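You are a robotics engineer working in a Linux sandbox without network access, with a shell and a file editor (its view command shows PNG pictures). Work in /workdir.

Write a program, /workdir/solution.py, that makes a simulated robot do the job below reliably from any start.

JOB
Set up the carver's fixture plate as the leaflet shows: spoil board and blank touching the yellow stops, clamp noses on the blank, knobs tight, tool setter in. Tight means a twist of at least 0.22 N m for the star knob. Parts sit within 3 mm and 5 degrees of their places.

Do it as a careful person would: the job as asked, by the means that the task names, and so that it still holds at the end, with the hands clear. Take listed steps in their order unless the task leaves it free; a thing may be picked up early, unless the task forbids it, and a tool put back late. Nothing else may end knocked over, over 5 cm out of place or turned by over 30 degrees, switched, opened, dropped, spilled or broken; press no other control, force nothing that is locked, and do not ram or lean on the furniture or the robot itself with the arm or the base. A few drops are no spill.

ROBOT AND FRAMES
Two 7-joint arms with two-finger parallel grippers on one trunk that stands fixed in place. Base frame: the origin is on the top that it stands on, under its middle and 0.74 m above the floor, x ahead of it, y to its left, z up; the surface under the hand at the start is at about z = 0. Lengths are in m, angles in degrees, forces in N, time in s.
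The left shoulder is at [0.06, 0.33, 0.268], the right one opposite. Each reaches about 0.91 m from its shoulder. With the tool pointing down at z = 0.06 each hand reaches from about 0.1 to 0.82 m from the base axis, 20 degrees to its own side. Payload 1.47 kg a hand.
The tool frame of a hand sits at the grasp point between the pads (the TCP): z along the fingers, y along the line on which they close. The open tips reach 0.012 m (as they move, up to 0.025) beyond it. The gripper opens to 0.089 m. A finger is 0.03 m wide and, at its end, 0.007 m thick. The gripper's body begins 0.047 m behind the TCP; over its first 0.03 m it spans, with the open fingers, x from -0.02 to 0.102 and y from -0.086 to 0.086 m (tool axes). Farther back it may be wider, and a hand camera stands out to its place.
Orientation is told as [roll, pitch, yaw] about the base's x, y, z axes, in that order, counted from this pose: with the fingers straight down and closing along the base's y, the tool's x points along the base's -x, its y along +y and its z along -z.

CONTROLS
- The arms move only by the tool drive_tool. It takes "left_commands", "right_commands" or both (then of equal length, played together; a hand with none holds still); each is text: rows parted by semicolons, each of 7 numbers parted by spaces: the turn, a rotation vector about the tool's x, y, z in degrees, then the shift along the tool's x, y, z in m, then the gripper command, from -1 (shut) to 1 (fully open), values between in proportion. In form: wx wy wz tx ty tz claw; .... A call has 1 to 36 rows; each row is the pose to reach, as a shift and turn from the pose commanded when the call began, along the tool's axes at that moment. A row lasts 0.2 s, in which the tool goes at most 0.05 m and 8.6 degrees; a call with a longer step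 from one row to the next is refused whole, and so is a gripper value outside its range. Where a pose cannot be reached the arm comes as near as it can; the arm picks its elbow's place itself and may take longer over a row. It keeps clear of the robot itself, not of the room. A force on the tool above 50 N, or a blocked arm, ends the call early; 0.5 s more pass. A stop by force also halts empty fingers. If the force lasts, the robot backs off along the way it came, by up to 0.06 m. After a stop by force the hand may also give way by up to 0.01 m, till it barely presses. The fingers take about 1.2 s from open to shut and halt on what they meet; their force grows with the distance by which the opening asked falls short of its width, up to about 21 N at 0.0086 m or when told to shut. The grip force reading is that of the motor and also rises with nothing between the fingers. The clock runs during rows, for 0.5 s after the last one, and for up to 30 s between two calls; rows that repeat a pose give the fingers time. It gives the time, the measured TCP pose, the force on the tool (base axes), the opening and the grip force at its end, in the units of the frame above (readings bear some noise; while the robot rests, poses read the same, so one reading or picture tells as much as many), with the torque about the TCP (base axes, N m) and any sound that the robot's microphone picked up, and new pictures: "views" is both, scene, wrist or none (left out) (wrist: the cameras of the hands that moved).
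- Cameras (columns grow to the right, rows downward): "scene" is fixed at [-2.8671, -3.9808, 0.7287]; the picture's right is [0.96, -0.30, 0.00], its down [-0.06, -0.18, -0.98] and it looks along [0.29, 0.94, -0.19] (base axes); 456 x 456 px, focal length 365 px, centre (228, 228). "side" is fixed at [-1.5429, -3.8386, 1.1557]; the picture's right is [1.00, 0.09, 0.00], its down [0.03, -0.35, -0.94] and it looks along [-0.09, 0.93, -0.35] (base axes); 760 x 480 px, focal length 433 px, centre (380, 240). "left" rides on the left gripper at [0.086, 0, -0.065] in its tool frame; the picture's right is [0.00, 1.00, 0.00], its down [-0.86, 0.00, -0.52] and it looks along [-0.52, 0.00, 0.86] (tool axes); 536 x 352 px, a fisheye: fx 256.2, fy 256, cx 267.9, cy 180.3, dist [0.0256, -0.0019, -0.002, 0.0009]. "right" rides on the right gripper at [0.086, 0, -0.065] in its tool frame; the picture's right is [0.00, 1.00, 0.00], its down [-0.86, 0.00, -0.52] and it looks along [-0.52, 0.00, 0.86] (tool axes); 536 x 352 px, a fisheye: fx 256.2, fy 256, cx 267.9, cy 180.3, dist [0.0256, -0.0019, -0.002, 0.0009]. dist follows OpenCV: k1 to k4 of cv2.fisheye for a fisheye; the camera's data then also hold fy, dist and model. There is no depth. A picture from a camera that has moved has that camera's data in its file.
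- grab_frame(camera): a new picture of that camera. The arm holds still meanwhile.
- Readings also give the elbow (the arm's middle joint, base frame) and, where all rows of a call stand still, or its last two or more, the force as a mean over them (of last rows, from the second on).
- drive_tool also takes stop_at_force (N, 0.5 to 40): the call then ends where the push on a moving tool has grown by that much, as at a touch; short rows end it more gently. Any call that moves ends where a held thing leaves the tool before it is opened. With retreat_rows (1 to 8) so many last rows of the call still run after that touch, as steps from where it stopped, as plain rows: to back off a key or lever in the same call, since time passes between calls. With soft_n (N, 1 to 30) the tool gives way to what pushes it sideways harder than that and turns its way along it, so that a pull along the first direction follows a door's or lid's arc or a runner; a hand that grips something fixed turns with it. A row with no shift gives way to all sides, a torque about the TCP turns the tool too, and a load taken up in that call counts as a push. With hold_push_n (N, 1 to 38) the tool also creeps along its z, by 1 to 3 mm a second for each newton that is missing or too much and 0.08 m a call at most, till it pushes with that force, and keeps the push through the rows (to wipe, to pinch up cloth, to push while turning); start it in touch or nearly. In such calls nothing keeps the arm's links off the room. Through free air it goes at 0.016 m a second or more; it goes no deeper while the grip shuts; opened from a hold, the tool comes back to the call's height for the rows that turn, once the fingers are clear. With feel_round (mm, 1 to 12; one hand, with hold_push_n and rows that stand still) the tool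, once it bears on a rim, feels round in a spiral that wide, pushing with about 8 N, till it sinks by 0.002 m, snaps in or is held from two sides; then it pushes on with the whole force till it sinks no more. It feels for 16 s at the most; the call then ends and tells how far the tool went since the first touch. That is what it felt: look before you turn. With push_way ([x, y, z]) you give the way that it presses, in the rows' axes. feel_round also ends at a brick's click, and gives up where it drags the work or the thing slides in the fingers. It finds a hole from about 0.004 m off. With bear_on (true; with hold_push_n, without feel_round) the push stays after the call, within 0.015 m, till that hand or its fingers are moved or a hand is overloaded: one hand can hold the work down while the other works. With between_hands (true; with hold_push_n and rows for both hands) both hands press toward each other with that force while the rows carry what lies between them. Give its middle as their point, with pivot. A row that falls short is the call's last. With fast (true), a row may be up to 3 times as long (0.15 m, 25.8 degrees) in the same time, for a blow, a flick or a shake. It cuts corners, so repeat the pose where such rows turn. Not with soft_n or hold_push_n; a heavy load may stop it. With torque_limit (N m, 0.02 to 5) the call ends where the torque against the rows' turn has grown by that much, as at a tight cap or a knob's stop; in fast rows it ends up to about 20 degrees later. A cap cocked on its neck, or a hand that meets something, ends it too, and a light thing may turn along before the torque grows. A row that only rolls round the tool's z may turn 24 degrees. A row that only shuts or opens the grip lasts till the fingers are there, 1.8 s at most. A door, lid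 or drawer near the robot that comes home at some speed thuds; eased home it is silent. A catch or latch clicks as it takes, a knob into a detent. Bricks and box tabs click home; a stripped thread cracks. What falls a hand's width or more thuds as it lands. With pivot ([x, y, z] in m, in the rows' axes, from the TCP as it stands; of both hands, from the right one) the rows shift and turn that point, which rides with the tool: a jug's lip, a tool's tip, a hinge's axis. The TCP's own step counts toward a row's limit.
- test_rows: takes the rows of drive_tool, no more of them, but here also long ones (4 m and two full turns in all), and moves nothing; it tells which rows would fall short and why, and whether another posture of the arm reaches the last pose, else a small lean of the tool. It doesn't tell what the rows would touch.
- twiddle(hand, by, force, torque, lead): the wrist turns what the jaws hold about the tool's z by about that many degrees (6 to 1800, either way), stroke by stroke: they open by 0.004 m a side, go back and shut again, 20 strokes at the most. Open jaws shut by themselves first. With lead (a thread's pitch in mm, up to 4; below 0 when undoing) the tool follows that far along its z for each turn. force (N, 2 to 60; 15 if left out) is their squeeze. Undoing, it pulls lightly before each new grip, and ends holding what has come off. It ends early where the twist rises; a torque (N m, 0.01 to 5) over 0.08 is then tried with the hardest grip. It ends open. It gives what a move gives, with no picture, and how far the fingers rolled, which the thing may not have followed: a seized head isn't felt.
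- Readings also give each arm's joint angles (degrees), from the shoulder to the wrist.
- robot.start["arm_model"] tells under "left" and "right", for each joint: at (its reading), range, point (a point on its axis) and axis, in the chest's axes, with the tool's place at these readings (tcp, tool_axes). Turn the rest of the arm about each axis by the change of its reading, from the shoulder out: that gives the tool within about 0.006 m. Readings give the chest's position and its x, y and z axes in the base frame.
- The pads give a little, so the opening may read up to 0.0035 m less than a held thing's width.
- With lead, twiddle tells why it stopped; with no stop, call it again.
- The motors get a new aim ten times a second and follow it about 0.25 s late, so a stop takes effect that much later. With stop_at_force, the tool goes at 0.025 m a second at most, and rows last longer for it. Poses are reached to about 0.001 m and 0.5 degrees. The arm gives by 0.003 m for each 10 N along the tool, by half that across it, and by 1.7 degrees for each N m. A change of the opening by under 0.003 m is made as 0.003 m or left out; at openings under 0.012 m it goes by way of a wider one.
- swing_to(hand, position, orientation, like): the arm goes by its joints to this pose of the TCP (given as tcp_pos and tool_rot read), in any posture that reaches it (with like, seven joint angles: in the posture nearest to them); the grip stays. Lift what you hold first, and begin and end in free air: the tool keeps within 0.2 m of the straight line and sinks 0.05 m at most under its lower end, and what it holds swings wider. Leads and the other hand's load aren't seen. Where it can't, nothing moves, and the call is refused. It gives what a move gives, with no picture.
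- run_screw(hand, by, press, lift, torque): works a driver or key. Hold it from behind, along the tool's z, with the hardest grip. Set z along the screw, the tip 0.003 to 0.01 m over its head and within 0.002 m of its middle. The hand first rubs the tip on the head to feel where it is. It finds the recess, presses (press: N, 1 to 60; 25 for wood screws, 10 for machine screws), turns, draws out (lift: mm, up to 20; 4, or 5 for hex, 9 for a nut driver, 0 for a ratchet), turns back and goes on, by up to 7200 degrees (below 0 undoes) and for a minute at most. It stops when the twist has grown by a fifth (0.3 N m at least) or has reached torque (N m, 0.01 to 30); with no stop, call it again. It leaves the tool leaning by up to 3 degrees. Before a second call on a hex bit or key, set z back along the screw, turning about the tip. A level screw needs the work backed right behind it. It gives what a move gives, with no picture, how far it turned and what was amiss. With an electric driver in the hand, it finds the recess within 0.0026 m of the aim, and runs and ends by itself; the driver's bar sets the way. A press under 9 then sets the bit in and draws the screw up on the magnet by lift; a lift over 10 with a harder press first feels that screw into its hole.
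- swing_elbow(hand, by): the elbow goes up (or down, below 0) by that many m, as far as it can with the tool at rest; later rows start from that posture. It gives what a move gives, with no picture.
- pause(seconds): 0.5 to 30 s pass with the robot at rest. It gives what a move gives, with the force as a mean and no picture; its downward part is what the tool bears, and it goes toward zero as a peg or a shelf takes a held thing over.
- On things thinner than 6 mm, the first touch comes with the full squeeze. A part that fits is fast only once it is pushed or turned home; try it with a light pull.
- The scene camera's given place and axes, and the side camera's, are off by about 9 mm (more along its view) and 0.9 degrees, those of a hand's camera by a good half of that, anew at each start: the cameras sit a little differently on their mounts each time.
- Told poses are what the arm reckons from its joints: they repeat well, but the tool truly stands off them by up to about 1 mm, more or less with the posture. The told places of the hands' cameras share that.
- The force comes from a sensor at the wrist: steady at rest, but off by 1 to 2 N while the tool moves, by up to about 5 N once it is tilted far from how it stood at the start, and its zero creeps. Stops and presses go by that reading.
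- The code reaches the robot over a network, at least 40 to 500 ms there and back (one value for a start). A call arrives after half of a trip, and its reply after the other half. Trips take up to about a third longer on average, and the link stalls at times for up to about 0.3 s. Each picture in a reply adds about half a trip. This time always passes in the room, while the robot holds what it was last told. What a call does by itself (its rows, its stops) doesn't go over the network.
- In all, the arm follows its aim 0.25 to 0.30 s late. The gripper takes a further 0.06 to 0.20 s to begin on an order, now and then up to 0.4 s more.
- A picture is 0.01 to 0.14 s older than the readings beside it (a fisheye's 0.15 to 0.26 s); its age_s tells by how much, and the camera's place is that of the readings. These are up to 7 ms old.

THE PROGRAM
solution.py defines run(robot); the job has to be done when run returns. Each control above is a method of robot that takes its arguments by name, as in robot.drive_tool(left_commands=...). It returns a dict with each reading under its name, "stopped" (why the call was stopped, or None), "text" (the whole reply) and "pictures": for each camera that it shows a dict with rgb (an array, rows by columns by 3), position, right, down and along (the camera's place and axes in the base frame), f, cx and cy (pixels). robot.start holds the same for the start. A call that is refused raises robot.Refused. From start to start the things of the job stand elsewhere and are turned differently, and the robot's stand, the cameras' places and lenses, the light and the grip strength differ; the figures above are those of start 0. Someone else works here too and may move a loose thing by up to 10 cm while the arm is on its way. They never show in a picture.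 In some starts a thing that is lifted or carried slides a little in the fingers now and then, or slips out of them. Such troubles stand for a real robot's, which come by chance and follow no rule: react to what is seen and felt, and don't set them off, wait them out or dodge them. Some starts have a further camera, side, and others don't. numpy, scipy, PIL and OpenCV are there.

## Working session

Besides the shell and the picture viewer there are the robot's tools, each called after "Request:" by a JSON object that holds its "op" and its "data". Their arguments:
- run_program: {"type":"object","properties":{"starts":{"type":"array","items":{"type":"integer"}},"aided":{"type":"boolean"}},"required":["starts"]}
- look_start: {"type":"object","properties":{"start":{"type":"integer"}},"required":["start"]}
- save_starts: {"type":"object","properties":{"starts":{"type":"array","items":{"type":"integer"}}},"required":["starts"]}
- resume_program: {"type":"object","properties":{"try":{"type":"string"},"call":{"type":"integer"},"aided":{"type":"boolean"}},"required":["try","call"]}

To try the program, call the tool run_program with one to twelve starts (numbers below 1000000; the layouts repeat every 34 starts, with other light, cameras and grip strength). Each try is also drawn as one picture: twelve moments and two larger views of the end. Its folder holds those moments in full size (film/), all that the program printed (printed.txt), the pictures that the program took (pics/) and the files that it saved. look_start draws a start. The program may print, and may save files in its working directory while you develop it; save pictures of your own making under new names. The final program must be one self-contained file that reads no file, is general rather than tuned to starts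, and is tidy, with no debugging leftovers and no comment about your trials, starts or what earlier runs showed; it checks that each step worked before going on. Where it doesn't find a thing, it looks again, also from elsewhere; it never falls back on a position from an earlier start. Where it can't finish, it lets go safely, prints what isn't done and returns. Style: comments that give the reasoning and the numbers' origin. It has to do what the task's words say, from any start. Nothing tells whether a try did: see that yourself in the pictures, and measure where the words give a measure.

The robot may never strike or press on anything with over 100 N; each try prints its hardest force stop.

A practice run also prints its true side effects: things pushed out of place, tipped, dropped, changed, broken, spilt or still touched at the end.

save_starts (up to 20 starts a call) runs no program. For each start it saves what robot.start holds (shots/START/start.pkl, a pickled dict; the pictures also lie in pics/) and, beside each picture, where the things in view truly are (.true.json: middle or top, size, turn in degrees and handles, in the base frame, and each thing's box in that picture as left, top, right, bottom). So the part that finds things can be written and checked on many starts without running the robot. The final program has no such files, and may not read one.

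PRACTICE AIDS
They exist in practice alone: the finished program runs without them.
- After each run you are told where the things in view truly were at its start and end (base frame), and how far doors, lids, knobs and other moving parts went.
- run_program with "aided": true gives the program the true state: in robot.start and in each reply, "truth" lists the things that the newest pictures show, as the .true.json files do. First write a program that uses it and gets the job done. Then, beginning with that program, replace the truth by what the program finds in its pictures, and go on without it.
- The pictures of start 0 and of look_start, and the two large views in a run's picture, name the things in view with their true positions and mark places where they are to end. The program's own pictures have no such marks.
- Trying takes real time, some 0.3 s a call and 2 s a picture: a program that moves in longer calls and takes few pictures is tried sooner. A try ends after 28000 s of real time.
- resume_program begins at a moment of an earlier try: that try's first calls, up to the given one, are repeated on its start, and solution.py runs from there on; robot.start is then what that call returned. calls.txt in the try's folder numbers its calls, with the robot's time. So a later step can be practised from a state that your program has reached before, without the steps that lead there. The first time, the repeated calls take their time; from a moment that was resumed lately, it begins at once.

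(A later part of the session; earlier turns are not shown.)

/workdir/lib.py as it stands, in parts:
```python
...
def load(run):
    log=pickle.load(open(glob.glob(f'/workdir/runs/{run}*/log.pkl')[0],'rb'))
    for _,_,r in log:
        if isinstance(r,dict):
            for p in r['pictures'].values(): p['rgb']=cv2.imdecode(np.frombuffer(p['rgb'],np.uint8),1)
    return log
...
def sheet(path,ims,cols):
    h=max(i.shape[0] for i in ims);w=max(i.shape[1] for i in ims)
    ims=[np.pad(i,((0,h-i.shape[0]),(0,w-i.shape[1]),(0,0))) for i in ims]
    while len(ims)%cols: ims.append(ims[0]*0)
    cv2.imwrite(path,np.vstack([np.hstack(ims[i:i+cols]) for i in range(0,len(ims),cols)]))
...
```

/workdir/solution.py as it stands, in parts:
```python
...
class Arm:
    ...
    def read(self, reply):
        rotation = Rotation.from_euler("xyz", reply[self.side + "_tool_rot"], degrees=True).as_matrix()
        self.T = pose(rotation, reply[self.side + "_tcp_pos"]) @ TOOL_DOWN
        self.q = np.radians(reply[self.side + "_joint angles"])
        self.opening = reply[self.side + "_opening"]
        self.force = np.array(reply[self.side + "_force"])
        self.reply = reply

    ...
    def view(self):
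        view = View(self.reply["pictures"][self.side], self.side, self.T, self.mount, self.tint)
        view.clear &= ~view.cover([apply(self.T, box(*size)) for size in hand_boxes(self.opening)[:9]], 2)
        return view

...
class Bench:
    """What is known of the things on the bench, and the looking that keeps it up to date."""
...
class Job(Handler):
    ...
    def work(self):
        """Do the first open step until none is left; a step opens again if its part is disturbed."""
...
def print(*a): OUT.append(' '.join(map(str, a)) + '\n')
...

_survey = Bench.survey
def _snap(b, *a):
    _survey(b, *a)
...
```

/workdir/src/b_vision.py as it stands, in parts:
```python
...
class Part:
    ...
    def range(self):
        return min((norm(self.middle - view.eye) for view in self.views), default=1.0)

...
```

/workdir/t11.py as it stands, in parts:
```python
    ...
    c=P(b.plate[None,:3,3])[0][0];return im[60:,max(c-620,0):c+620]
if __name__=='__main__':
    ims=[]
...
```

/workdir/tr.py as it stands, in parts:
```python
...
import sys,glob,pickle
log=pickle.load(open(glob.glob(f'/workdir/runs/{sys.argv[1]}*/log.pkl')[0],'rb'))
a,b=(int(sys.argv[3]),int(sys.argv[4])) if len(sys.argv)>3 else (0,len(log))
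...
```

Request:
{"op": "run_program", "data": {"starts": [4,13,5,7], "aided": true}}

```text
start 4: the program ran to its end; ended at 1425 s after 399 calls; force stops 0; side effects: none; picture: runs/013_start4/film.png
truly, at the start (base frame, m): yellow stop middle [0.548, 0.063, 0.018], turned -154.0 degrees; red heel post middle [0.655, 0.131, 0.021], turned 87.0 degrees; blue strap clamp middle [0.437, -0.309, 0.005], turned 57.0 degrees; yellow stop middle [0.478, -0.004, 0.018], turned -26.0 degrees; red heel post middle [0.472, -0.059, 0.021], turned -170.0 degrees; blue strap clamp middle [0.374, -0.427, 0.005], turned -168.0 degrees; yellow stop middle [0.587, 0.095, 0.018], turned -123.0 degrees; red heel post middle [0.248, 0.139, 0.021], turned -121.0 degrees; blue strap clamp middle [0.31, -0.301, 0.005], turned 118.0 degrees; spoil board middle [0.116, 0.136, 0.005], turned -128.0 degrees; thick carving blank middle [0.347, 0.173, 0.009], turned -85.0 degrees; green tool setter middle [0.21, -0.448, 0.016], turned 65.0 degrees; star knob middle [0.171, -0.033, 0.012], turned 109.0 degrees; star knob middle [0.422, -0.522, 0.012], turned 63.0 degrees; star knob middle [0.188, -0.247, 0.012], turned -52.0 degrees; drilled post block middle [0.453, 0.173, 0.01], turned -90.0 degrees
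truly, at the end (base frame, m): yellow stop middle [0.37, -0.152, 0.023], turned -124.0 degrees; red heel post middle [0.421, -0.102, 0.026], turned 32.0 degrees; blue strap clamp middle [0.275, -0.054, 0.051], turned -90.0 degrees; yellow stop middle [0.333, -0.003, 0.023], turned 11.0 degrees; red heel post middle [0.245, -0.15, 0.026], turned 134.0 degrees; blue strap clamp middle [0.274, -0.15, 0.051], turned -90.0 degrees; yellow stop middle [0.37, -0.052, 0.023], turned -79.0 degrees; red heel post middle [0.245, -0.054, 0.026], turned 113.0 degrees; blue strap clamp middle [0.392, -0.102, 0.051], turned 89.0 degrees; spoil board middle [0.334, -0.101, 0.023], turned 90.0 degrees; thick carving blank middle [0.334, -0.101, 0.037], turned -90.0 degrees; green tool setter middle [0.402, -0.21, 0.026], turned 114.0 degrees; star knob middle [0.383, -0.102, 0.067], turned -102.0 degrees; star knob middle [0.283, -0.054, 0.067], turned -136.0 degrees; star knob middle [0.283, -0.15, 0.067], turned 60.0 degrees
The fixture is set up.
calls 400 cpu 30

start 13: the program ran to its end; ended at 692 s after 327 calls; force stops 0; side effects: none; picture: runs/013_start13/film.png
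truly, at the start (base frame, m): yellow stop middle [0.479, -0.017, 0.018], turned -153.0 degrees; red heel post middle [0.518, 0.209, 0.021], turned 13.0 degrees; blue strap clamp middle [0.166, -0.091, 0.005], turned 157.0 degrees; yellow stop middle [0.154, 0.096, 0.018], turned -10.0 degrees; red heel post middle [0.272, 0.214, 0.021], turned -159.0 degrees; blue strap clamp middle [0.162, -0.248, 0.005], turned -144.0 degrees; yellow stop middle [0.224, 0.082, 0.018], turned 43.0 degrees; red heel post middle [0.501, 0.311, 0.021], turned -29.0 degrees; blue strap clamp middle [0.32, -0.386, 0.005], turned -36.0 degrees; spoil board middle [0.115, 0.179, 0.005], turned 0.0 degrees; thick carving blank middle [0.349, 0.219, 0.009], turned -91.0 degrees; green tool setter middle [0.312, -0.472, 0.016], turned -73.0 degrees; star knob middle [0.415, -0.58, 0.012], turned 175.0 degrees; star knob middle [0.233, -0.514, 0.012], turned 151.0 degrees; star knob middle [0.509, -0.46, 0.012], turned -130.0 degrees; leaflet middle [0.609, -0.157, 0.133], turned -91.0 degrees
truly, at the end (base frame, m): red heel post middle [0.421, -0.102, 0.026], turned -16.0 degrees; blue strap clamp middle [0.393, -0.102, 0.051], turned 90.0 degrees; yellow stop middle [0.37, -0.152, 0.023], turned -101.0 degrees; red heel post middle [0.246, -0.15, 0.026], turned -168.0 degrees; blue strap clamp middle [0.162, -0.248, 0.005], turned -144.0 degrees; yellow stop middle [0.37, -0.052, 0.023], turned -11.0 degrees; red heel post middle [0.245, -0.054, 0.026], turned -175.0 degrees; blue strap clamp middle [0.32, -0.386, 0.005], turned -36.0 degrees; spoil board middle [0.334, -0.101, 0.023], turned 90.0 degrees; thick carving blank middle [0.334, -0.101, 0.037], turned -90.0 degrees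; green tool setter middle [0.312, -0.472, 0.016], turned -73.0 degrees; star knob middle [0.415, -0.58, 0.012], turned 175.0 degrees; star knob middle [0.233, -0.514, 0.012], turned 151.0 degrees; star knob middle [0.509, -0.46, 0.012], turned -130.0 degrees
thing moved.
[294] REFUSED swing_to it found no way there; nothing moved
strap clamp: swing_to was refused: it found no way there; nothing moved.
[297] REFUSED swing_to it found no way there; nothing moved
strap clamp: swing_to was refused: it found no way there; nothing moved.
[300] REFUSED swing_to it found no way there; nothing moved
strap clamp: swing_to was refused: it found no way there; nothing moved.
[303] REFUSED swing_to it found no way there; nothing moved
strap clamp: swing_to was refused: it found no way there; nothing moved.
[306] REFUSED swing_to it found no way there; nothing moved
strap clamp: swing_to was refused: it found no way there; nothing moved.
[309] REFUSED swing_to it found no way there; nothing moved
strap clamp: swing_to was refused: it found no way there; nothing moved.
[312] REFUSED swing_to it found no way there; nothing moved
strap clamp: swing_to was refused: it found no way there; nothing moved.
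[315] REFUSED swing_to it found no way there; nothing moved
strap clamp: swing_to was refused: it found no way there; nothing moved.
[318] REFUSED swing_to it found no way there; nothing moved
strap clamp: swing_to was refused: it found no way there; nothing moved.
[321] REFUSED swing_to it found no way there; nothing moved
strap clamp: swing_to was refused: it found no way there; nothing moved.
Giving up: the strap clamp could not be put in its place.
Not done: strap clamp, strap clamp, star knob, star knob, star knob, tool setter.
calls 328 cpu 32

start 5: the program ran to its end; ended at 2336 s after 1089 calls; force stops 0; side effects: none; picture: runs/013_start5/film.png
truly, at the start (base frame, m): yellow stop middle [0.625, 0.459, 0.018], turned 171.0 degrees; red heel post middle [0.274, 0.592, 0.021], turned 77.0 degrees; blue strap clamp middle [0.365, 0.004, 0.005], turned 139.0 degrees; yellow stop middle [0.286, 0.388, 0.018], turned -77.0 degrees; red heel post middle [0.502, 0.616, 0.021], turned -141.0 degrees; blue strap clamp middle [0.489, -0.104, 0.005], turned -52.0 degrees; yellow stop middle [0.292, 0.487, 0.018], turned -137.0 degrees; red heel post middle [0.489, 0.323, 0.021], turned -8.0 degrees; blue strap clamp middle [0.301, -0.11, 0.005], turned 40.0 degrees; spoil board middle [0.171, 0.531, 0.005], turned 109.0 degrees; thick carving blank middle [0.351, 0.451, 0.009], turned -88.0 degrees; green tool setter middle [0.485, 0.01, 0.016], turned 172.0 degrees; star knob middle [0.131, 0.06, 0.012], turned -3.0 degrees; star knob middle [0.341, -0.182, 0.012], turned -5.0 degrees; star knob middle [0.201, -0.22, 0.012], turned 7.0 degrees; leaflet middle [0.629, 0.207, 0.133], turned -89.0 degrees
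truly, at the end (base frame, m): yellow stop middle [0.37, 0.248, 0.023], turned 11.0 degrees; red heel post middle [0.274, 0.592, 0.021], turned 77.0 degrees; blue strap clamp middle [0.365, 0.004, 0.005], turned 139.0 degrees; yellow stop middle [0.37, 0.148, 0.023], turned -56.0 degrees; red heel post middle [0.502, 0.616, 0.021], turned -141.0 degrees; blue strap clamp middle [0.489, -0.104, 0.005], turned -52.0 degrees; red heel post middle [0.489, 0.323, 0.021], turned -8.0 degrees; blue strap clamp middle [0.301, -0.11, 0.005], turned 40.0 degrees; spoil board middle [0.334, 0.198, 0.023], turned 90.0 degrees; thick carving blank middle [0.334, 0.196, 0.037], turned -90.0 degrees; green tool setter middle [0.485, 0.01, 0.016], turned 172.0 degrees; star knob middle [0.131, 0.06, 0.012], turned -3.0 degrees; star knob middle [0.341, -0.182, 0.012], turned -5.0 degrees; star knob middle [0.201, -0.22, 0.012], turned 7.0 degrees
yellow stop: it does not go in.
blank: it does not meet the stops.
blank: it does not stay in one place.
blank: it does not stay in one place.
blank: it does not stay in one place.
blank: it does not stay in one place.
blank: it does not stay in one place.
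blank: it does not stay in one place.
blank: it does not stay in one place.
blank: it does not stay in one place.
blank: it does not stay in one place.
blank: it does not stay in one place.
blank: it does not stay in one place.
blank: it does not stay in one place.
blank: it does not stay in one place.
Giving up: the blank could not be put in its place.
Not done: blank, red heel post, red heel post, red heel post, strap clamp, strap clamp, strap clamp, star knob, star knob, star knob, tool setter.
calls 1090 cpu 145

start 7: the program ran to its end; ended at 178 s after 79 calls; force stops 0; side effects: fix stop0 is still touched; picture: runs/013_start7/film.png
truly, at the start (base frame, m): yellow stop middle [0.18, 0.275, 0.018], turned -3.0 degrees; red heel post middle [0.521, 0.375, 0.021], turned -147.0 degrees; blue strap clamp middle [0.327, -0.397, 0.005], turned 128.0 degrees; yellow stop middle [0.329, 0.43, 0.018], turned -92.0 degrees; red heel post middle [0.549, 0.253, 0.021], turned -101.0 degrees; blue strap clamp middle [0.157, -0.256, 0.005], turned 76.0 degrees; yellow stop middle [0.489, 0.119, 0.018], turned 89.0 degrees; red heel post middle [0.473, -0.031, 0.021], turned 60.0 degrees; blue strap clamp middle [0.187, -0.466, 0.005], turned -71.0 degrees; spoil board middle [0.146, 0.168, 0.005], turned 18.0 degrees; thick carving blank middle [0.358, 0.285, 0.009], turned -90.0 degrees; green tool setter middle [0.165, -0.178, 0.016], turned 31.0 degrees; star knob middle [0.454, -0.177, 0.012], turned 1.0 degrees; star knob middle [0.436, -0.273, 0.012], turned 151.0 degrees; star knob middle [0.28, -0.249, 0.012], turned -96.0 degrees; leaflet middle [0.613, -0.046, 0.133], turned -91.0 degrees
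truly, at the end (base frame, m): yellow stop middle [0.275, 0.33, 0.616], turned 15.0 degrees; red heel post middle [0.521, 0.375, 0.021], turned -147.0 degrees; blue strap clamp middle [0.327, -0.397, 0.005], turned 128.0 degrees; yellow stop middle [0.333, 0.096, 0.023], turned -115.0 degrees; red heel post middle [0.549, 0.253, 0.021], turned -101.0 degrees; blue strap clamp middle [0.157, -0.256, 0.005], turned 76.0 degrees; yellow stop middle [0.489, 0.119, 0.018], turned 89.0 degrees; red heel post middle [0.473, -0.031, 0.021], turned 60.0 degrees; blue strap clamp middle [0.187, -0.466, 0.005], turned -71.0 degrees; spoil board middle [0.146, 0.168, 0.005], turned 18.0 degrees; thick carving blank middle [0.358, 0.285, 0.009], turned -90.0 degrees; green tool setter middle [0.165, -0.178, 0.016], turned 31.0 degrees; star knob middle [0.454, -0.177, 0.012], turned 1.0 degrees; star knob middle [0.436, -0.273, 0.012], turned 151.0 degrees; star knob middle [0.28, -0.249, 0.012], turned -96.0 degrees
yellow stop: there is no room to set it down as it is held.
yellow stop: there is no room to set it down as it is held.
yellow stop: there is no room to set it down as it is held.
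yellow stop: there is no room to set it down as it is held.
yellow stop: there is no room to set it down as it is held.
yellow stop: there is no room to set it down as it is held.
yellow stop: there is no room to set it down as it is held.
yellow stop: there is no room to set it down as it is held.
yellow stop: there is no room to set it down as it is held.
yellow stop: there is no room to set it down as it is held.
yellow stop: there is no room to set it down as it is held.
yellow stop: there is no room to set it down as it is held.
yellow stop: there is no room to set it down as it is held.
yellow stop: there is no room to set it down as it is held.
Giving up: the yellow stop could not be put in its place.
While standing down: there is no room to set it down as it is held.
While standing down: there is no room to set it down as it is held.
Not done: yellow stop, yellow stop, spoil board, blank, red heel post, red heel post, red heel post, strap clamp, strap clamp, strap clamp, star knob, star knob, star knob, tool setter.
calls 80 cpu 10
```

```bash
cd /workdir; cut -c1-200 runs/013_start7/dev.txt | head -14; echo; cut -c1-200 runs/013_start5/dev.txt | head -75
```

```text
[31] surveyed; missing {}
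[40] grip yellow stop left tilt 0 open 0.0159 at [0.33  0.429 0.018] fit [ 0.391 -0.121  0.001] 0.5615 0.68121326 q [-18, -12, -2, 166, -2, 26, -40]
[44] in hand [-2.24  0.16  2.48] -1.87 px 2.18 0.3876 0.7407444
[46] in hand [-0.63 -0.07  0.82] 0.1972 px 0.3941 0.3534 0.732614
[46] plate [1.02 0.03 0.19]
[48] insert [0. 0. 0.] [-0.42  0.3   8.88] [-0.2  0.2  0.5]
[50] insert [1.2 0.  0. ] [ 1.68 -0.2  10.18] [0.2 0.  0.6]
[52] insert [0.6  1.04 0.  ] [-0.52  0.4   8.48] [-0.5  0.5  0.5]
[54] insert [-0.6   1.04  0.  ] [-0.92  0.7   8.28] [0.  0.6 0.5]
[56] insert [-1.2  0.   0. ] [-1.32  0.4  -2.32] [0.3 1.5 0.5]
[74] grip yellow stop left tilt 30 open 0.0156 at [0.18  0.275 0.018] fit [ 0.191  0.253 -0.002] 0.0314 0.6396256 q [21, -18, -2, 169, 3, 59, 4]
[78] in hand [-3.6  -0.06  6.56] 5.38 px 4.78 0.3358 0.9249803
yellow stop: there is no room to set it down as it is held.
yellow stop: there is no room to set it down as it is held.

[31] surveyed; missing {}
[40] grip yellow stop left tilt 0 open 0.016 at [0.291 0.488 0.018] fit [-0.355  0.37   0.03 ] 0.618 0.77665186 q [-26, -13, -9, 167, -5, 26, 63]
[44] in hand [ 0.245 -0.097 -0.665] -0.0654 px 0.87 0.4255 0.63673764
[44] plate [-0.315 -0.316  0.124]
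[46] insert [0. 0. 0.] [ 0.282  0.531 -0.651] [0.3 0.1 0.4]
[65] grip yellow stop left tilt 15 open 0.0156 at [0.625 0.46  0.018] fit [ 0.161  0.24  -0.019] 0.4633 0.7585909 q [-18, 37, 0, 96, 18, 52, 64]
[70] in hand [ 0.9  -0.06 -2.29] -1.38 px 2.49 0.3721 0.70517063
[72] in hand [-0.19  0.18  0.7 ] -0.4413 px 1.21 0.3878 0.74553186
[72] plate [ 0.13  -0.052 -0.052]
[74] insert [0. 0. 0.] [ 0.08  0.36 15.79] [ 0.1 -0.3  0.5]
[76] insert [1.2 0.  0. ] [ 0.88  0.46 15.79] [0.3 0.1 0.8]
[78] insert [0.6  1.04 0.  ] [ 1.78  0.86 15.99] [0.3 0.2 0.5]
[80] insert [-0.6   1.04  0.  ] [ 0.18  2.16 14.49] [-0.4  0.1  0.4]
[82] insert [-1.2  0.   0. ] [-0.82  0.66 15.49] [-0.1  0.3  0.5]
[84] insert [-0.6  -1.04  0.  ] [-0.82 -1.24 15.89] [ 0.1 -0.2  0.7]
[86] insert [ 0.6  -1.04  0.  ] [ 0.48 -0.74 15.99] [0.1 0.2 0.6]
[88] insert [2.4 0.  0. ] [ 2.28 -0.64 15.99] [ 0.1 -0.2  0.6]
[90] insert [1.94 1.41 0.  ] [ 2.38  1.16 15.99] [0.2 0.  0.9]
[92] insert [0.74 2.28 0.  ] [ 1.18  2.46 15.69] [-0.1 -0.2  0.1]
[94] insert [-0.74  2.28  0.  ] [-0.92  2.56  3.19] [ 0.  -0.1  0.7]
[96] insert [-1.94  1.41  0.  ] [-1.62  1.76 14.29] [-0.2  0.7  0.4]
[98] insert [-2.4  0.   0. ] [-1.42  1.26 14.39] [ 0.4 -0.1  0.7]
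[100] insert [-1.94 -1.41  0.  ] [-2.02 -1.34 15.99] [-0.1  0.   0.8]
[102] insert [-0.74 -2.28  0.  ] [ 0.18 -2.04 16.09] [0.  0.1 0.6]
[104] insert [ 0.74 -2.28  0.  ] [-0.72 -2.54 15.99] [0.2 0.  0.8]
[106] insert [ 1.94 -1.41  0.  ] [ 2.58 -1.64 15.89] [-0.2 -0.3  0.9]
yellow stop: it does not go in.
[110] in hand [ 2.24 -0.24 -2.51] 0.5009 px 1.58 0.393 0.7467378
[112] lay by 2.94 [0.371 0.248 0.125]
[123] grip yellow stop left tilt 0 open 0.016 at [0.359 0.638 0.018] fit [-0.78  0.11 -0.  ] 0.5227 0.57274157 q [-52, 12, 6, 137, -2, 31, 11]
[127] in hand [-0.496 -0.037  0.084] -1.15 px 0.5818 0.4062 0.66748506
[127] plate [-0.342  0.281 -0.069]
[129] insert [0. 0. 0.] [ 0.344 -0.177 -0.23 ] [0.3 0.1 0.9]
[133]    check yellow stop seen 0.38 col 0.69 misfit 0.23 gain 0.21 off 1.4 turned 3.2 
[147] grip yellow stop left tilt 0 open 0.016 at [0.286 0.388 0.017] fit [-0.068 -0.204  0.02 ] 0.4265 0.68116075 q [14, -28, -40, 174, -34, 32, 17]
[151] in hand [ 0.27  0.24 -0.93] 0.3679 px 1.7 0.422 0.6210406
[151] plate [ 0.084 -0.016 -0.176]
[153] insert [0. 0. 0.] [ 0.5  -0.1  -0.84] [-0.3 -0.1  0.6]
[157]    check yellow stop seen 0.41 col 0.71 misfit 0.16 gain 0.33 off 2.0 turned 4.7 
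[171] grip spoil board left tilt 0 open 0.0559 at [0.171 0.531 0.005] fit [0.083 0.1   0.059] 0.1627 0.9985002 q [-69, -14, 5, 174, 3, 20, 42]
[175] in hand [ 0.359  0.26  -0.371] -0.3229 px 1.27 0.0303 0.9958654
[175] plate [0.03  0.155 0.056]
[177] board [ 0.99 -0.56 -1.19]
[183] push [1. 0. 0.] True -1.83 [-0.6  0.1  0.1] [0.2, -0.4, 179.9]
[188] push [0. 1. 0.] True -2.23 [-0.2 -1.6 -0.4] [0.0, 0.0, 89.7]
[193] push [1. 0. 0.] True -1.84 [-0.7 -0.3 -0.2] [0.0, 0.1, 179.7]
[197]    check spoil board seen 1.00 col 0.96 misfit 0.11 gain 0.02 off 0.7 turned 0.1 
[211] grip blank left tilt 0 open 0.0559 at [0.351 0.451 0.009] fit [-0.99  0.39  0.22] 0.1542 0.99675816 q [-55, -1, 29, 159, 2, 22, -115]
[215] in hand [-0.443  0.167  0.567] -0.2145 px 1.7 0.2782 0.9985348
[215] plate [-0.308  0.032  0.109]
[217] board [ 0.292 -0.245 -0.345]
[223] push [1. 0. 0.] False -2.23 [-4.  -0.6  0.4] [0.0, -0.7, 179.8]
blank: it does not meet the stops.
blank: it does not stay in one place.
blank: it does not stay in one place.
blank: it does not stay in one place.
blank: it does not stay in one place.
blank: it does not stay in one place.
blank: it does not stay in one place.
blank: it does not stay in one place.
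blank: it does not stay in one place.
blank: it does not stay in one place.
blank: it does not stay in one place.
blank: it does not stay in one place.
blank: it does not stay in one place.
blank: it does not stay in one place.
Giving up: the blank could not be put in its place.
Not done: blank, red heel post, red heel post, red heel post, strap clamp, strap clamp, strap clamp, star knob, star knob, star knob, tool setter.
calls 1090 cpu 145
```

```bash
cd /workdir; grep -v check runs/013_start4/dev.txt | cut -c1-210 | tail -42; python3 t22.py 013_start13 013_start4 013_start5 | cut -c1-230 | head -20
```

```text
[255] in hand [ 0.231  0.045 -0.373] 0.5616 px 0.4148 0.0317 0.96337026
[255] plate [0.127 0.044 0.026]
[257] insert [0. 0. 0.] [ 0.21 -0.68  0.71] [0.4 0.9 0.3]
[270] grip strap clamp right tilt 0 open 0.0239 at [ 0.435 -0.309  0.005] fit [-1.09  0.05  0.18] 0.1128 0.95889145 q [-12, 4, 17, 152, -3, 24, 41]
[274] in hand [ 2.65 -0.13  1.11] 1.89 px 6.8 0.0982 0.9843273
[276] in hand [-0.036 -0.035  0.086] -0.1144 px 0.0994 0.1034 0.9846572
[276] plate [ 0.261  0.012 -0.022]
[278] insert [0. 0. 0.] [ 0.181  0.084 -0.098] [ 0.5 -0.6 -0.6]
[289] grip strap clamp right tilt 0 open 0.0239 at [ 0.374 -0.427  0.005] fit [-0.477  0.236  0.049] 0.035 0.9577351 q [28, -2, -45, 159, -3, 22, 65]
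[293] in hand [ 0.167 -0.093 -0.542] 0.75 px 0.7 0.0193 0.9541166
[293] plate [-0.103  0.15  -0.019]
[295] insert [0. 0. 0.] [0.629 0.193 0.218] [ 0.3 -0.2  0.2]
[307] grip star knob right tilt 0 open 0.0319 at [ 0.17  -0.033  0.011] fit [0.326 0.083 0.002] 0.5576 0.73810774 q [52, -4, 19, 160, 3, 23, -41]
[311] in hand [ 0.234 -0.035 -0.238] -0.1011 px 0.184 0.0723 0.95566124
[311] plate [-0.121  0.026 -0.067]
[313] knob on stud [-0.45  0.3   6.98] [ 0.3 -0.2 -0.3]
[314] twiddle [ 0.15 -0.1   3.28] 900.0 None [6, -2, 29, 144, 0, 37, 46]
[315] twiddle [ 0.252  0.302 -0.618] 1800.0 None [14, -1, 21, 144, -2, 36, 48]
[316] twiddle [-0.45  0.5  -1.12] 2030.0 the twist at the wrist rose to the torque asked for [15, 0, 21, 143, -3, 37, 80]
[326] grip star knob right tilt 0 open 0.0319 at [ 0.422 -0.522  0.011] fit [0.8  0.02 0.01] 0.5455 0.7753983 q [-15, 11, -12, 141, 5, 28, 26]
[330] in hand [ 0.69   0.021 -0.517] 0.57 px 0.1546 0.1639 0.8943307
[330] plate [0.095 0.288 0.027]
[332] knob on stud [ 0.15 -0.17  8.39] [ 0.7  1.  -0.3]
[333] twiddle [-0.15 -0.37  4.89] 900.0 None [32, -10, 20, 152, 5, 37, -13]
[334] twiddle [-0.45 -0.07  1.59] 1800.0 None [-8, -17, 62, 151, 24, 38, 154]
[335] twiddle [-0.654 -0.474  0.189] 2114.0 the twist at the wrist rose to the torque asked for [9, -12, 44, 152, 13, 36, 57]
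[346] grip star knob right tilt 30 open 0.0319 at [ 0.187 -0.247  0.011] fit [0.173 0.001 0.019] 0.5979 0.81040454 q [35, -13, -13, 167, 6, 55, 11]
[350] in hand [0. 0. 0.] -0.0 px 0.0 1.0 0.3433527
[352] lay by -0.3467 [ 0.188 -0.247  0.011]
[363] grip star knob right tilt 0 open 0.0319 at [ 0.38  -0.341  0.012] fit [0.11  0.02  0.016] 0.5379 0.7470339 q [-19, -3, 18, 160, 2, 24, -64]
[367] in hand [ 1.26  0.04 -0.91] -1.1 px 1.62 0.1321 0.95203644
[367] plate [-0.115  0.347  0.002]
[369] knob on stud [0.28 0.32 7.21] [-0.1  0.3 -0.2]
[370] twiddle [-0.22 -0.28  4.41] 900.0 None [2, -29, 42, 163, 28, 43, 124]
[371] twiddle [ 0.28 -0.08  2.71] 1800.0 None [0, -29, 44, 163, 29, 43, 124]
[372] twiddle [-0.62 -0.48  1.81] 2043.0 the twist at the wrist rose to the torque asked for [19, -24, 23, 164, 13, 39, 29]
[383] grip tool setter right tilt 15 open 0.0315 at [ 0.21  -0.448  0.015] fit [-1.3  -0.07  0.05] 0.4099 0.90927327 q [-40, -19, 3, 171, 0, 44, -4]
[387] in hand [ 1.27 -0.01 -0.96] 4.53 px 0.6299 0.0874 0.93753445
[387] plate [-0.367  0.029  0.008]
[389] insert [0. 0. 0.] [-0.462  0.438  0.031] [0.3 0.4 0.3]
The fixture is set up.
calls 400 cpu 30
start13 101 miss 20 dev 0.00 sink 0.000 tilt 1 0 1 sv 0.135 [58, 1, 20, 134, -2, 45, 45] [77, 2, 0, 133, 0, 46, 48] [58, 2, 20, 133, -1, 46, 49]
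start13 227 miss 23 dev 0.06 sink 0.000 tilt 0 0 0 sv 0.136 [11, 1, -9, 130, 0, 49, -2] [64, -2, 0, 133, 0, 49, -86] [42, -2, 23, 133, 1, 49, -87]
start13 277 miss -1 dev 0.10 sink 0.000 tilt 5 15 15 sv 0.070 [6, -2, 13, 99, -2, 88, 3] [68, 45, 15, 68, -4, 82, 26] None
start13 282 miss -1 dev 0.00 sink 0.000 tilt 0 15 15 sv 0.070 [61, 38, 26, 69, -16, 77, 29] [68, 45, 14, 67, -4, 82, 26] None
_start4 70 miss 15 dev 0.00 sink 0.001 tilt 0 20 20 sv 0.113 [47, -3, 1, 138, 0, 45, 139] [61, -3, -21, 139, 27, 44, -100] [46, -3, -7, 139, 28, 44, -101]
_start4 90 miss 21 dev 0.00 sink 0.000 tilt 0 0 0 sv 0.122 [40, -2, 3, 137, 0, 46, -108] [58, 1, -16, 133, 0, 46, 11] [37, 1, 4, 133, 0, 46, 11]
_start4 120 miss 14 dev 0.05 sink 0.000 tilt 0 15 15 sv 0.090 [41, -15, -8, 150, -3, 45, -115] [77, -1, 9, 140, -16, 30, 48] [63, -1, 24, 140, -16, 30, 48]
_start4 123 miss 18 dev 0.00 sink 0.000 tilt 15 15 15 sv 0.090 [63, -1, 24, 140, -16, 30, 47] [81, -1, 6, 141, -17, 29, 49] [63, -1, 24, 141, -16, 29, 48]
_start4 130 miss 14 dev 0.03 sink 0.003 tilt 15 15 15 sv 0.130 [61, -2, 25, 140, -15, 30, 47] [69, -4, -21, 137, -13, 59, 146] [54, -4, -7, 137, -12, 59, 145]
662 miss pct [0.7652 1.2464 2.3838 7.2503] dev 0.14991590601381385 sink 0.003870928792498951 tilt bulge [ 3.6793  4.0861  6.9642  7.6579  7.887  12.9557 13.1109 15.6352]
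tilt bulge refused [np.float64(0.0), np.float64(0.0), np.float64(0.0), np.float64(0.0), np.float64(0.0), np.float64(0.0), np.float64(0.0), np.float64(0.0), np.float64(0.0), np.float64(0.0), np.float64(0.0), np.float64(0.0), np.flo
```

```bash
cd /workdir; cat > t25.py <<'E'
# in-hand crops side by side: python3 t25.py run:i ...
from lib import *
ims=[];logs={}
for a in sys.argv[1:]:
    run,i=a.split(':');i=int(i)
    if run not in logs:logs[run]=load(run)
    p=next(iter(logs[run][i][2]['pictures'].values()));im=p['rgb'][...,::-1][170:290,208:328].astype(float)
    im=np.clip(255*(im/255)**.7*1.1,0,255).astype(np.uint8)
    im=cv2.resize(np.ascontiguousarray(im),None,fx=3,fy=3,interpolation=cv2.INTER_CUBIC)
    for k in range(0,360,30):im[k,::6]=255;im[::6,k]=255
    cv2.putText(im,a,(4,16),0,.5,(0,255,255),2);ims.append(im)
sheet('v/a.png',ims,4)
E
python3 t25.py 013_start7:{40,44,74,78} 013_start5:{65,70} 013_start4:{270,274,346,350,363,367}
```

```text
(no output)
```

View /workdir/v/a.png

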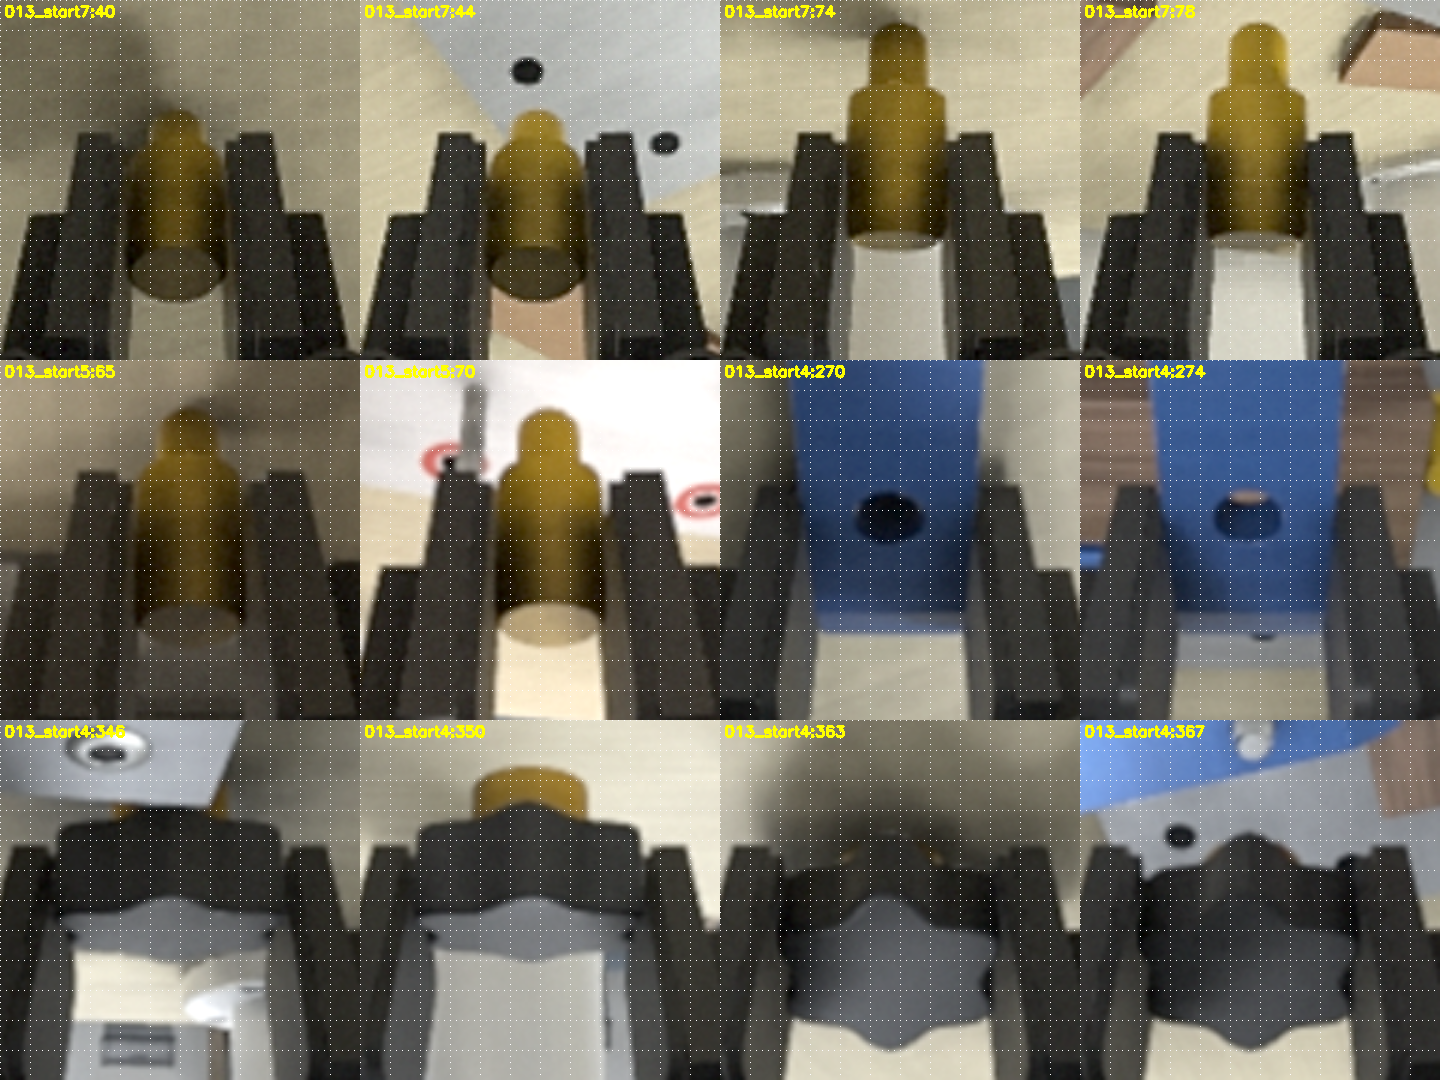

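```bash
cd /workdir; cat > rp.py <<'E'
"""Replay a run with the solution.py that made it. replay(run, patch, upto) -> (module dict, job)"""
import glob,pickle,cv2,numpy as np,os,sys
class Done(BaseException):pass
class Replay:
    class Refused(Exception):pass
    def __init__(s,log,upto):s.log=log;s.i=0;s.upto=upto or len(log)-1;s.start=s.dec(log[0][2])
    def dec(s,r):
        return {**r,'pictures':{k:{**p,'rgb':cv2.imdecode(np.frombuffer(p['rgb'],np.uint8),1)} for k,p in r['pictures'].items()}}
    def __getattr__(s,name):
        def f(**kw):
            if s.i>=s.upto:raise Done
            s.i+=1;n,k,r=s.log[s.i]
            if n!=name:print('DESYNC',s.i,n,name);raise Done
            if not isinstance(r,dict):raise s.Refused(r)
            return s.dec(r)
        return f
def replay(run,patch=None,upto=None):
    d=glob.glob(f'/workdir/runs/{run}')[0]
    M={'__name__':'sol'};src=open(d+'/solution.py').read().split('\n_survey = Bench.survey')[0]
    exec(compile(src,d+'/solution.py','exec'),M)
    robot=Replay(pickle.load(open(d+'/log.pkl','rb')),upto);M['robot']=robot
    if patch:patch(M,robot)
    job=M['Job'](robot)
    try:job.work()
    except (Done,M['Trouble']):pass
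    return M,job
E
cat > t26.py <<'E'
# collect in-hand cases
from rp import *
for run in sys.argv[1:]:
    cases=[]
    def patch(M,robot):
        H=M['Handler'];ih=H.in_hand
        def f(self,view,held,leeway):
            grip=leeway is M['GRIPPED']
            if grip:cases.append(dict(run=run,shape=self.part.shape.name,expected=held,views=[]))
            c=cases[-1]
            if not c['views'] or c['views'][-1]['i']!=robot.i:
                a=self.arm;r=robot.log[robot.i][2]
                c['views'].append(dict(i=robot.i,pic=r['pictures'][a.side],side=a.side,tool=view.tool,mount=a.mount,tint=a.tint,clear=np.packbits(view.clear),on_bench=np.packbits(view.on_bench),truth=r.get('truth')))
            return ih(self,view,held,leeway)
        H.in_hand=f
    replay(run,patch)
    os.makedirs('cases',exist_ok=True);pickle.dump(cases,open(f'cases/{run}.pkl','wb'));print(run,len(cases))
E
export OMP_NUM_THREADS=1; (python3 t26.py 010_start4 013_start13 013_start7 & python3 t26.py 013_start4 010_start13 013_start5; wait)
```

```text
010_start4 12
013_start13 9
013_start7 2
013_start4 16
010_start13 4
013_start5 6
```

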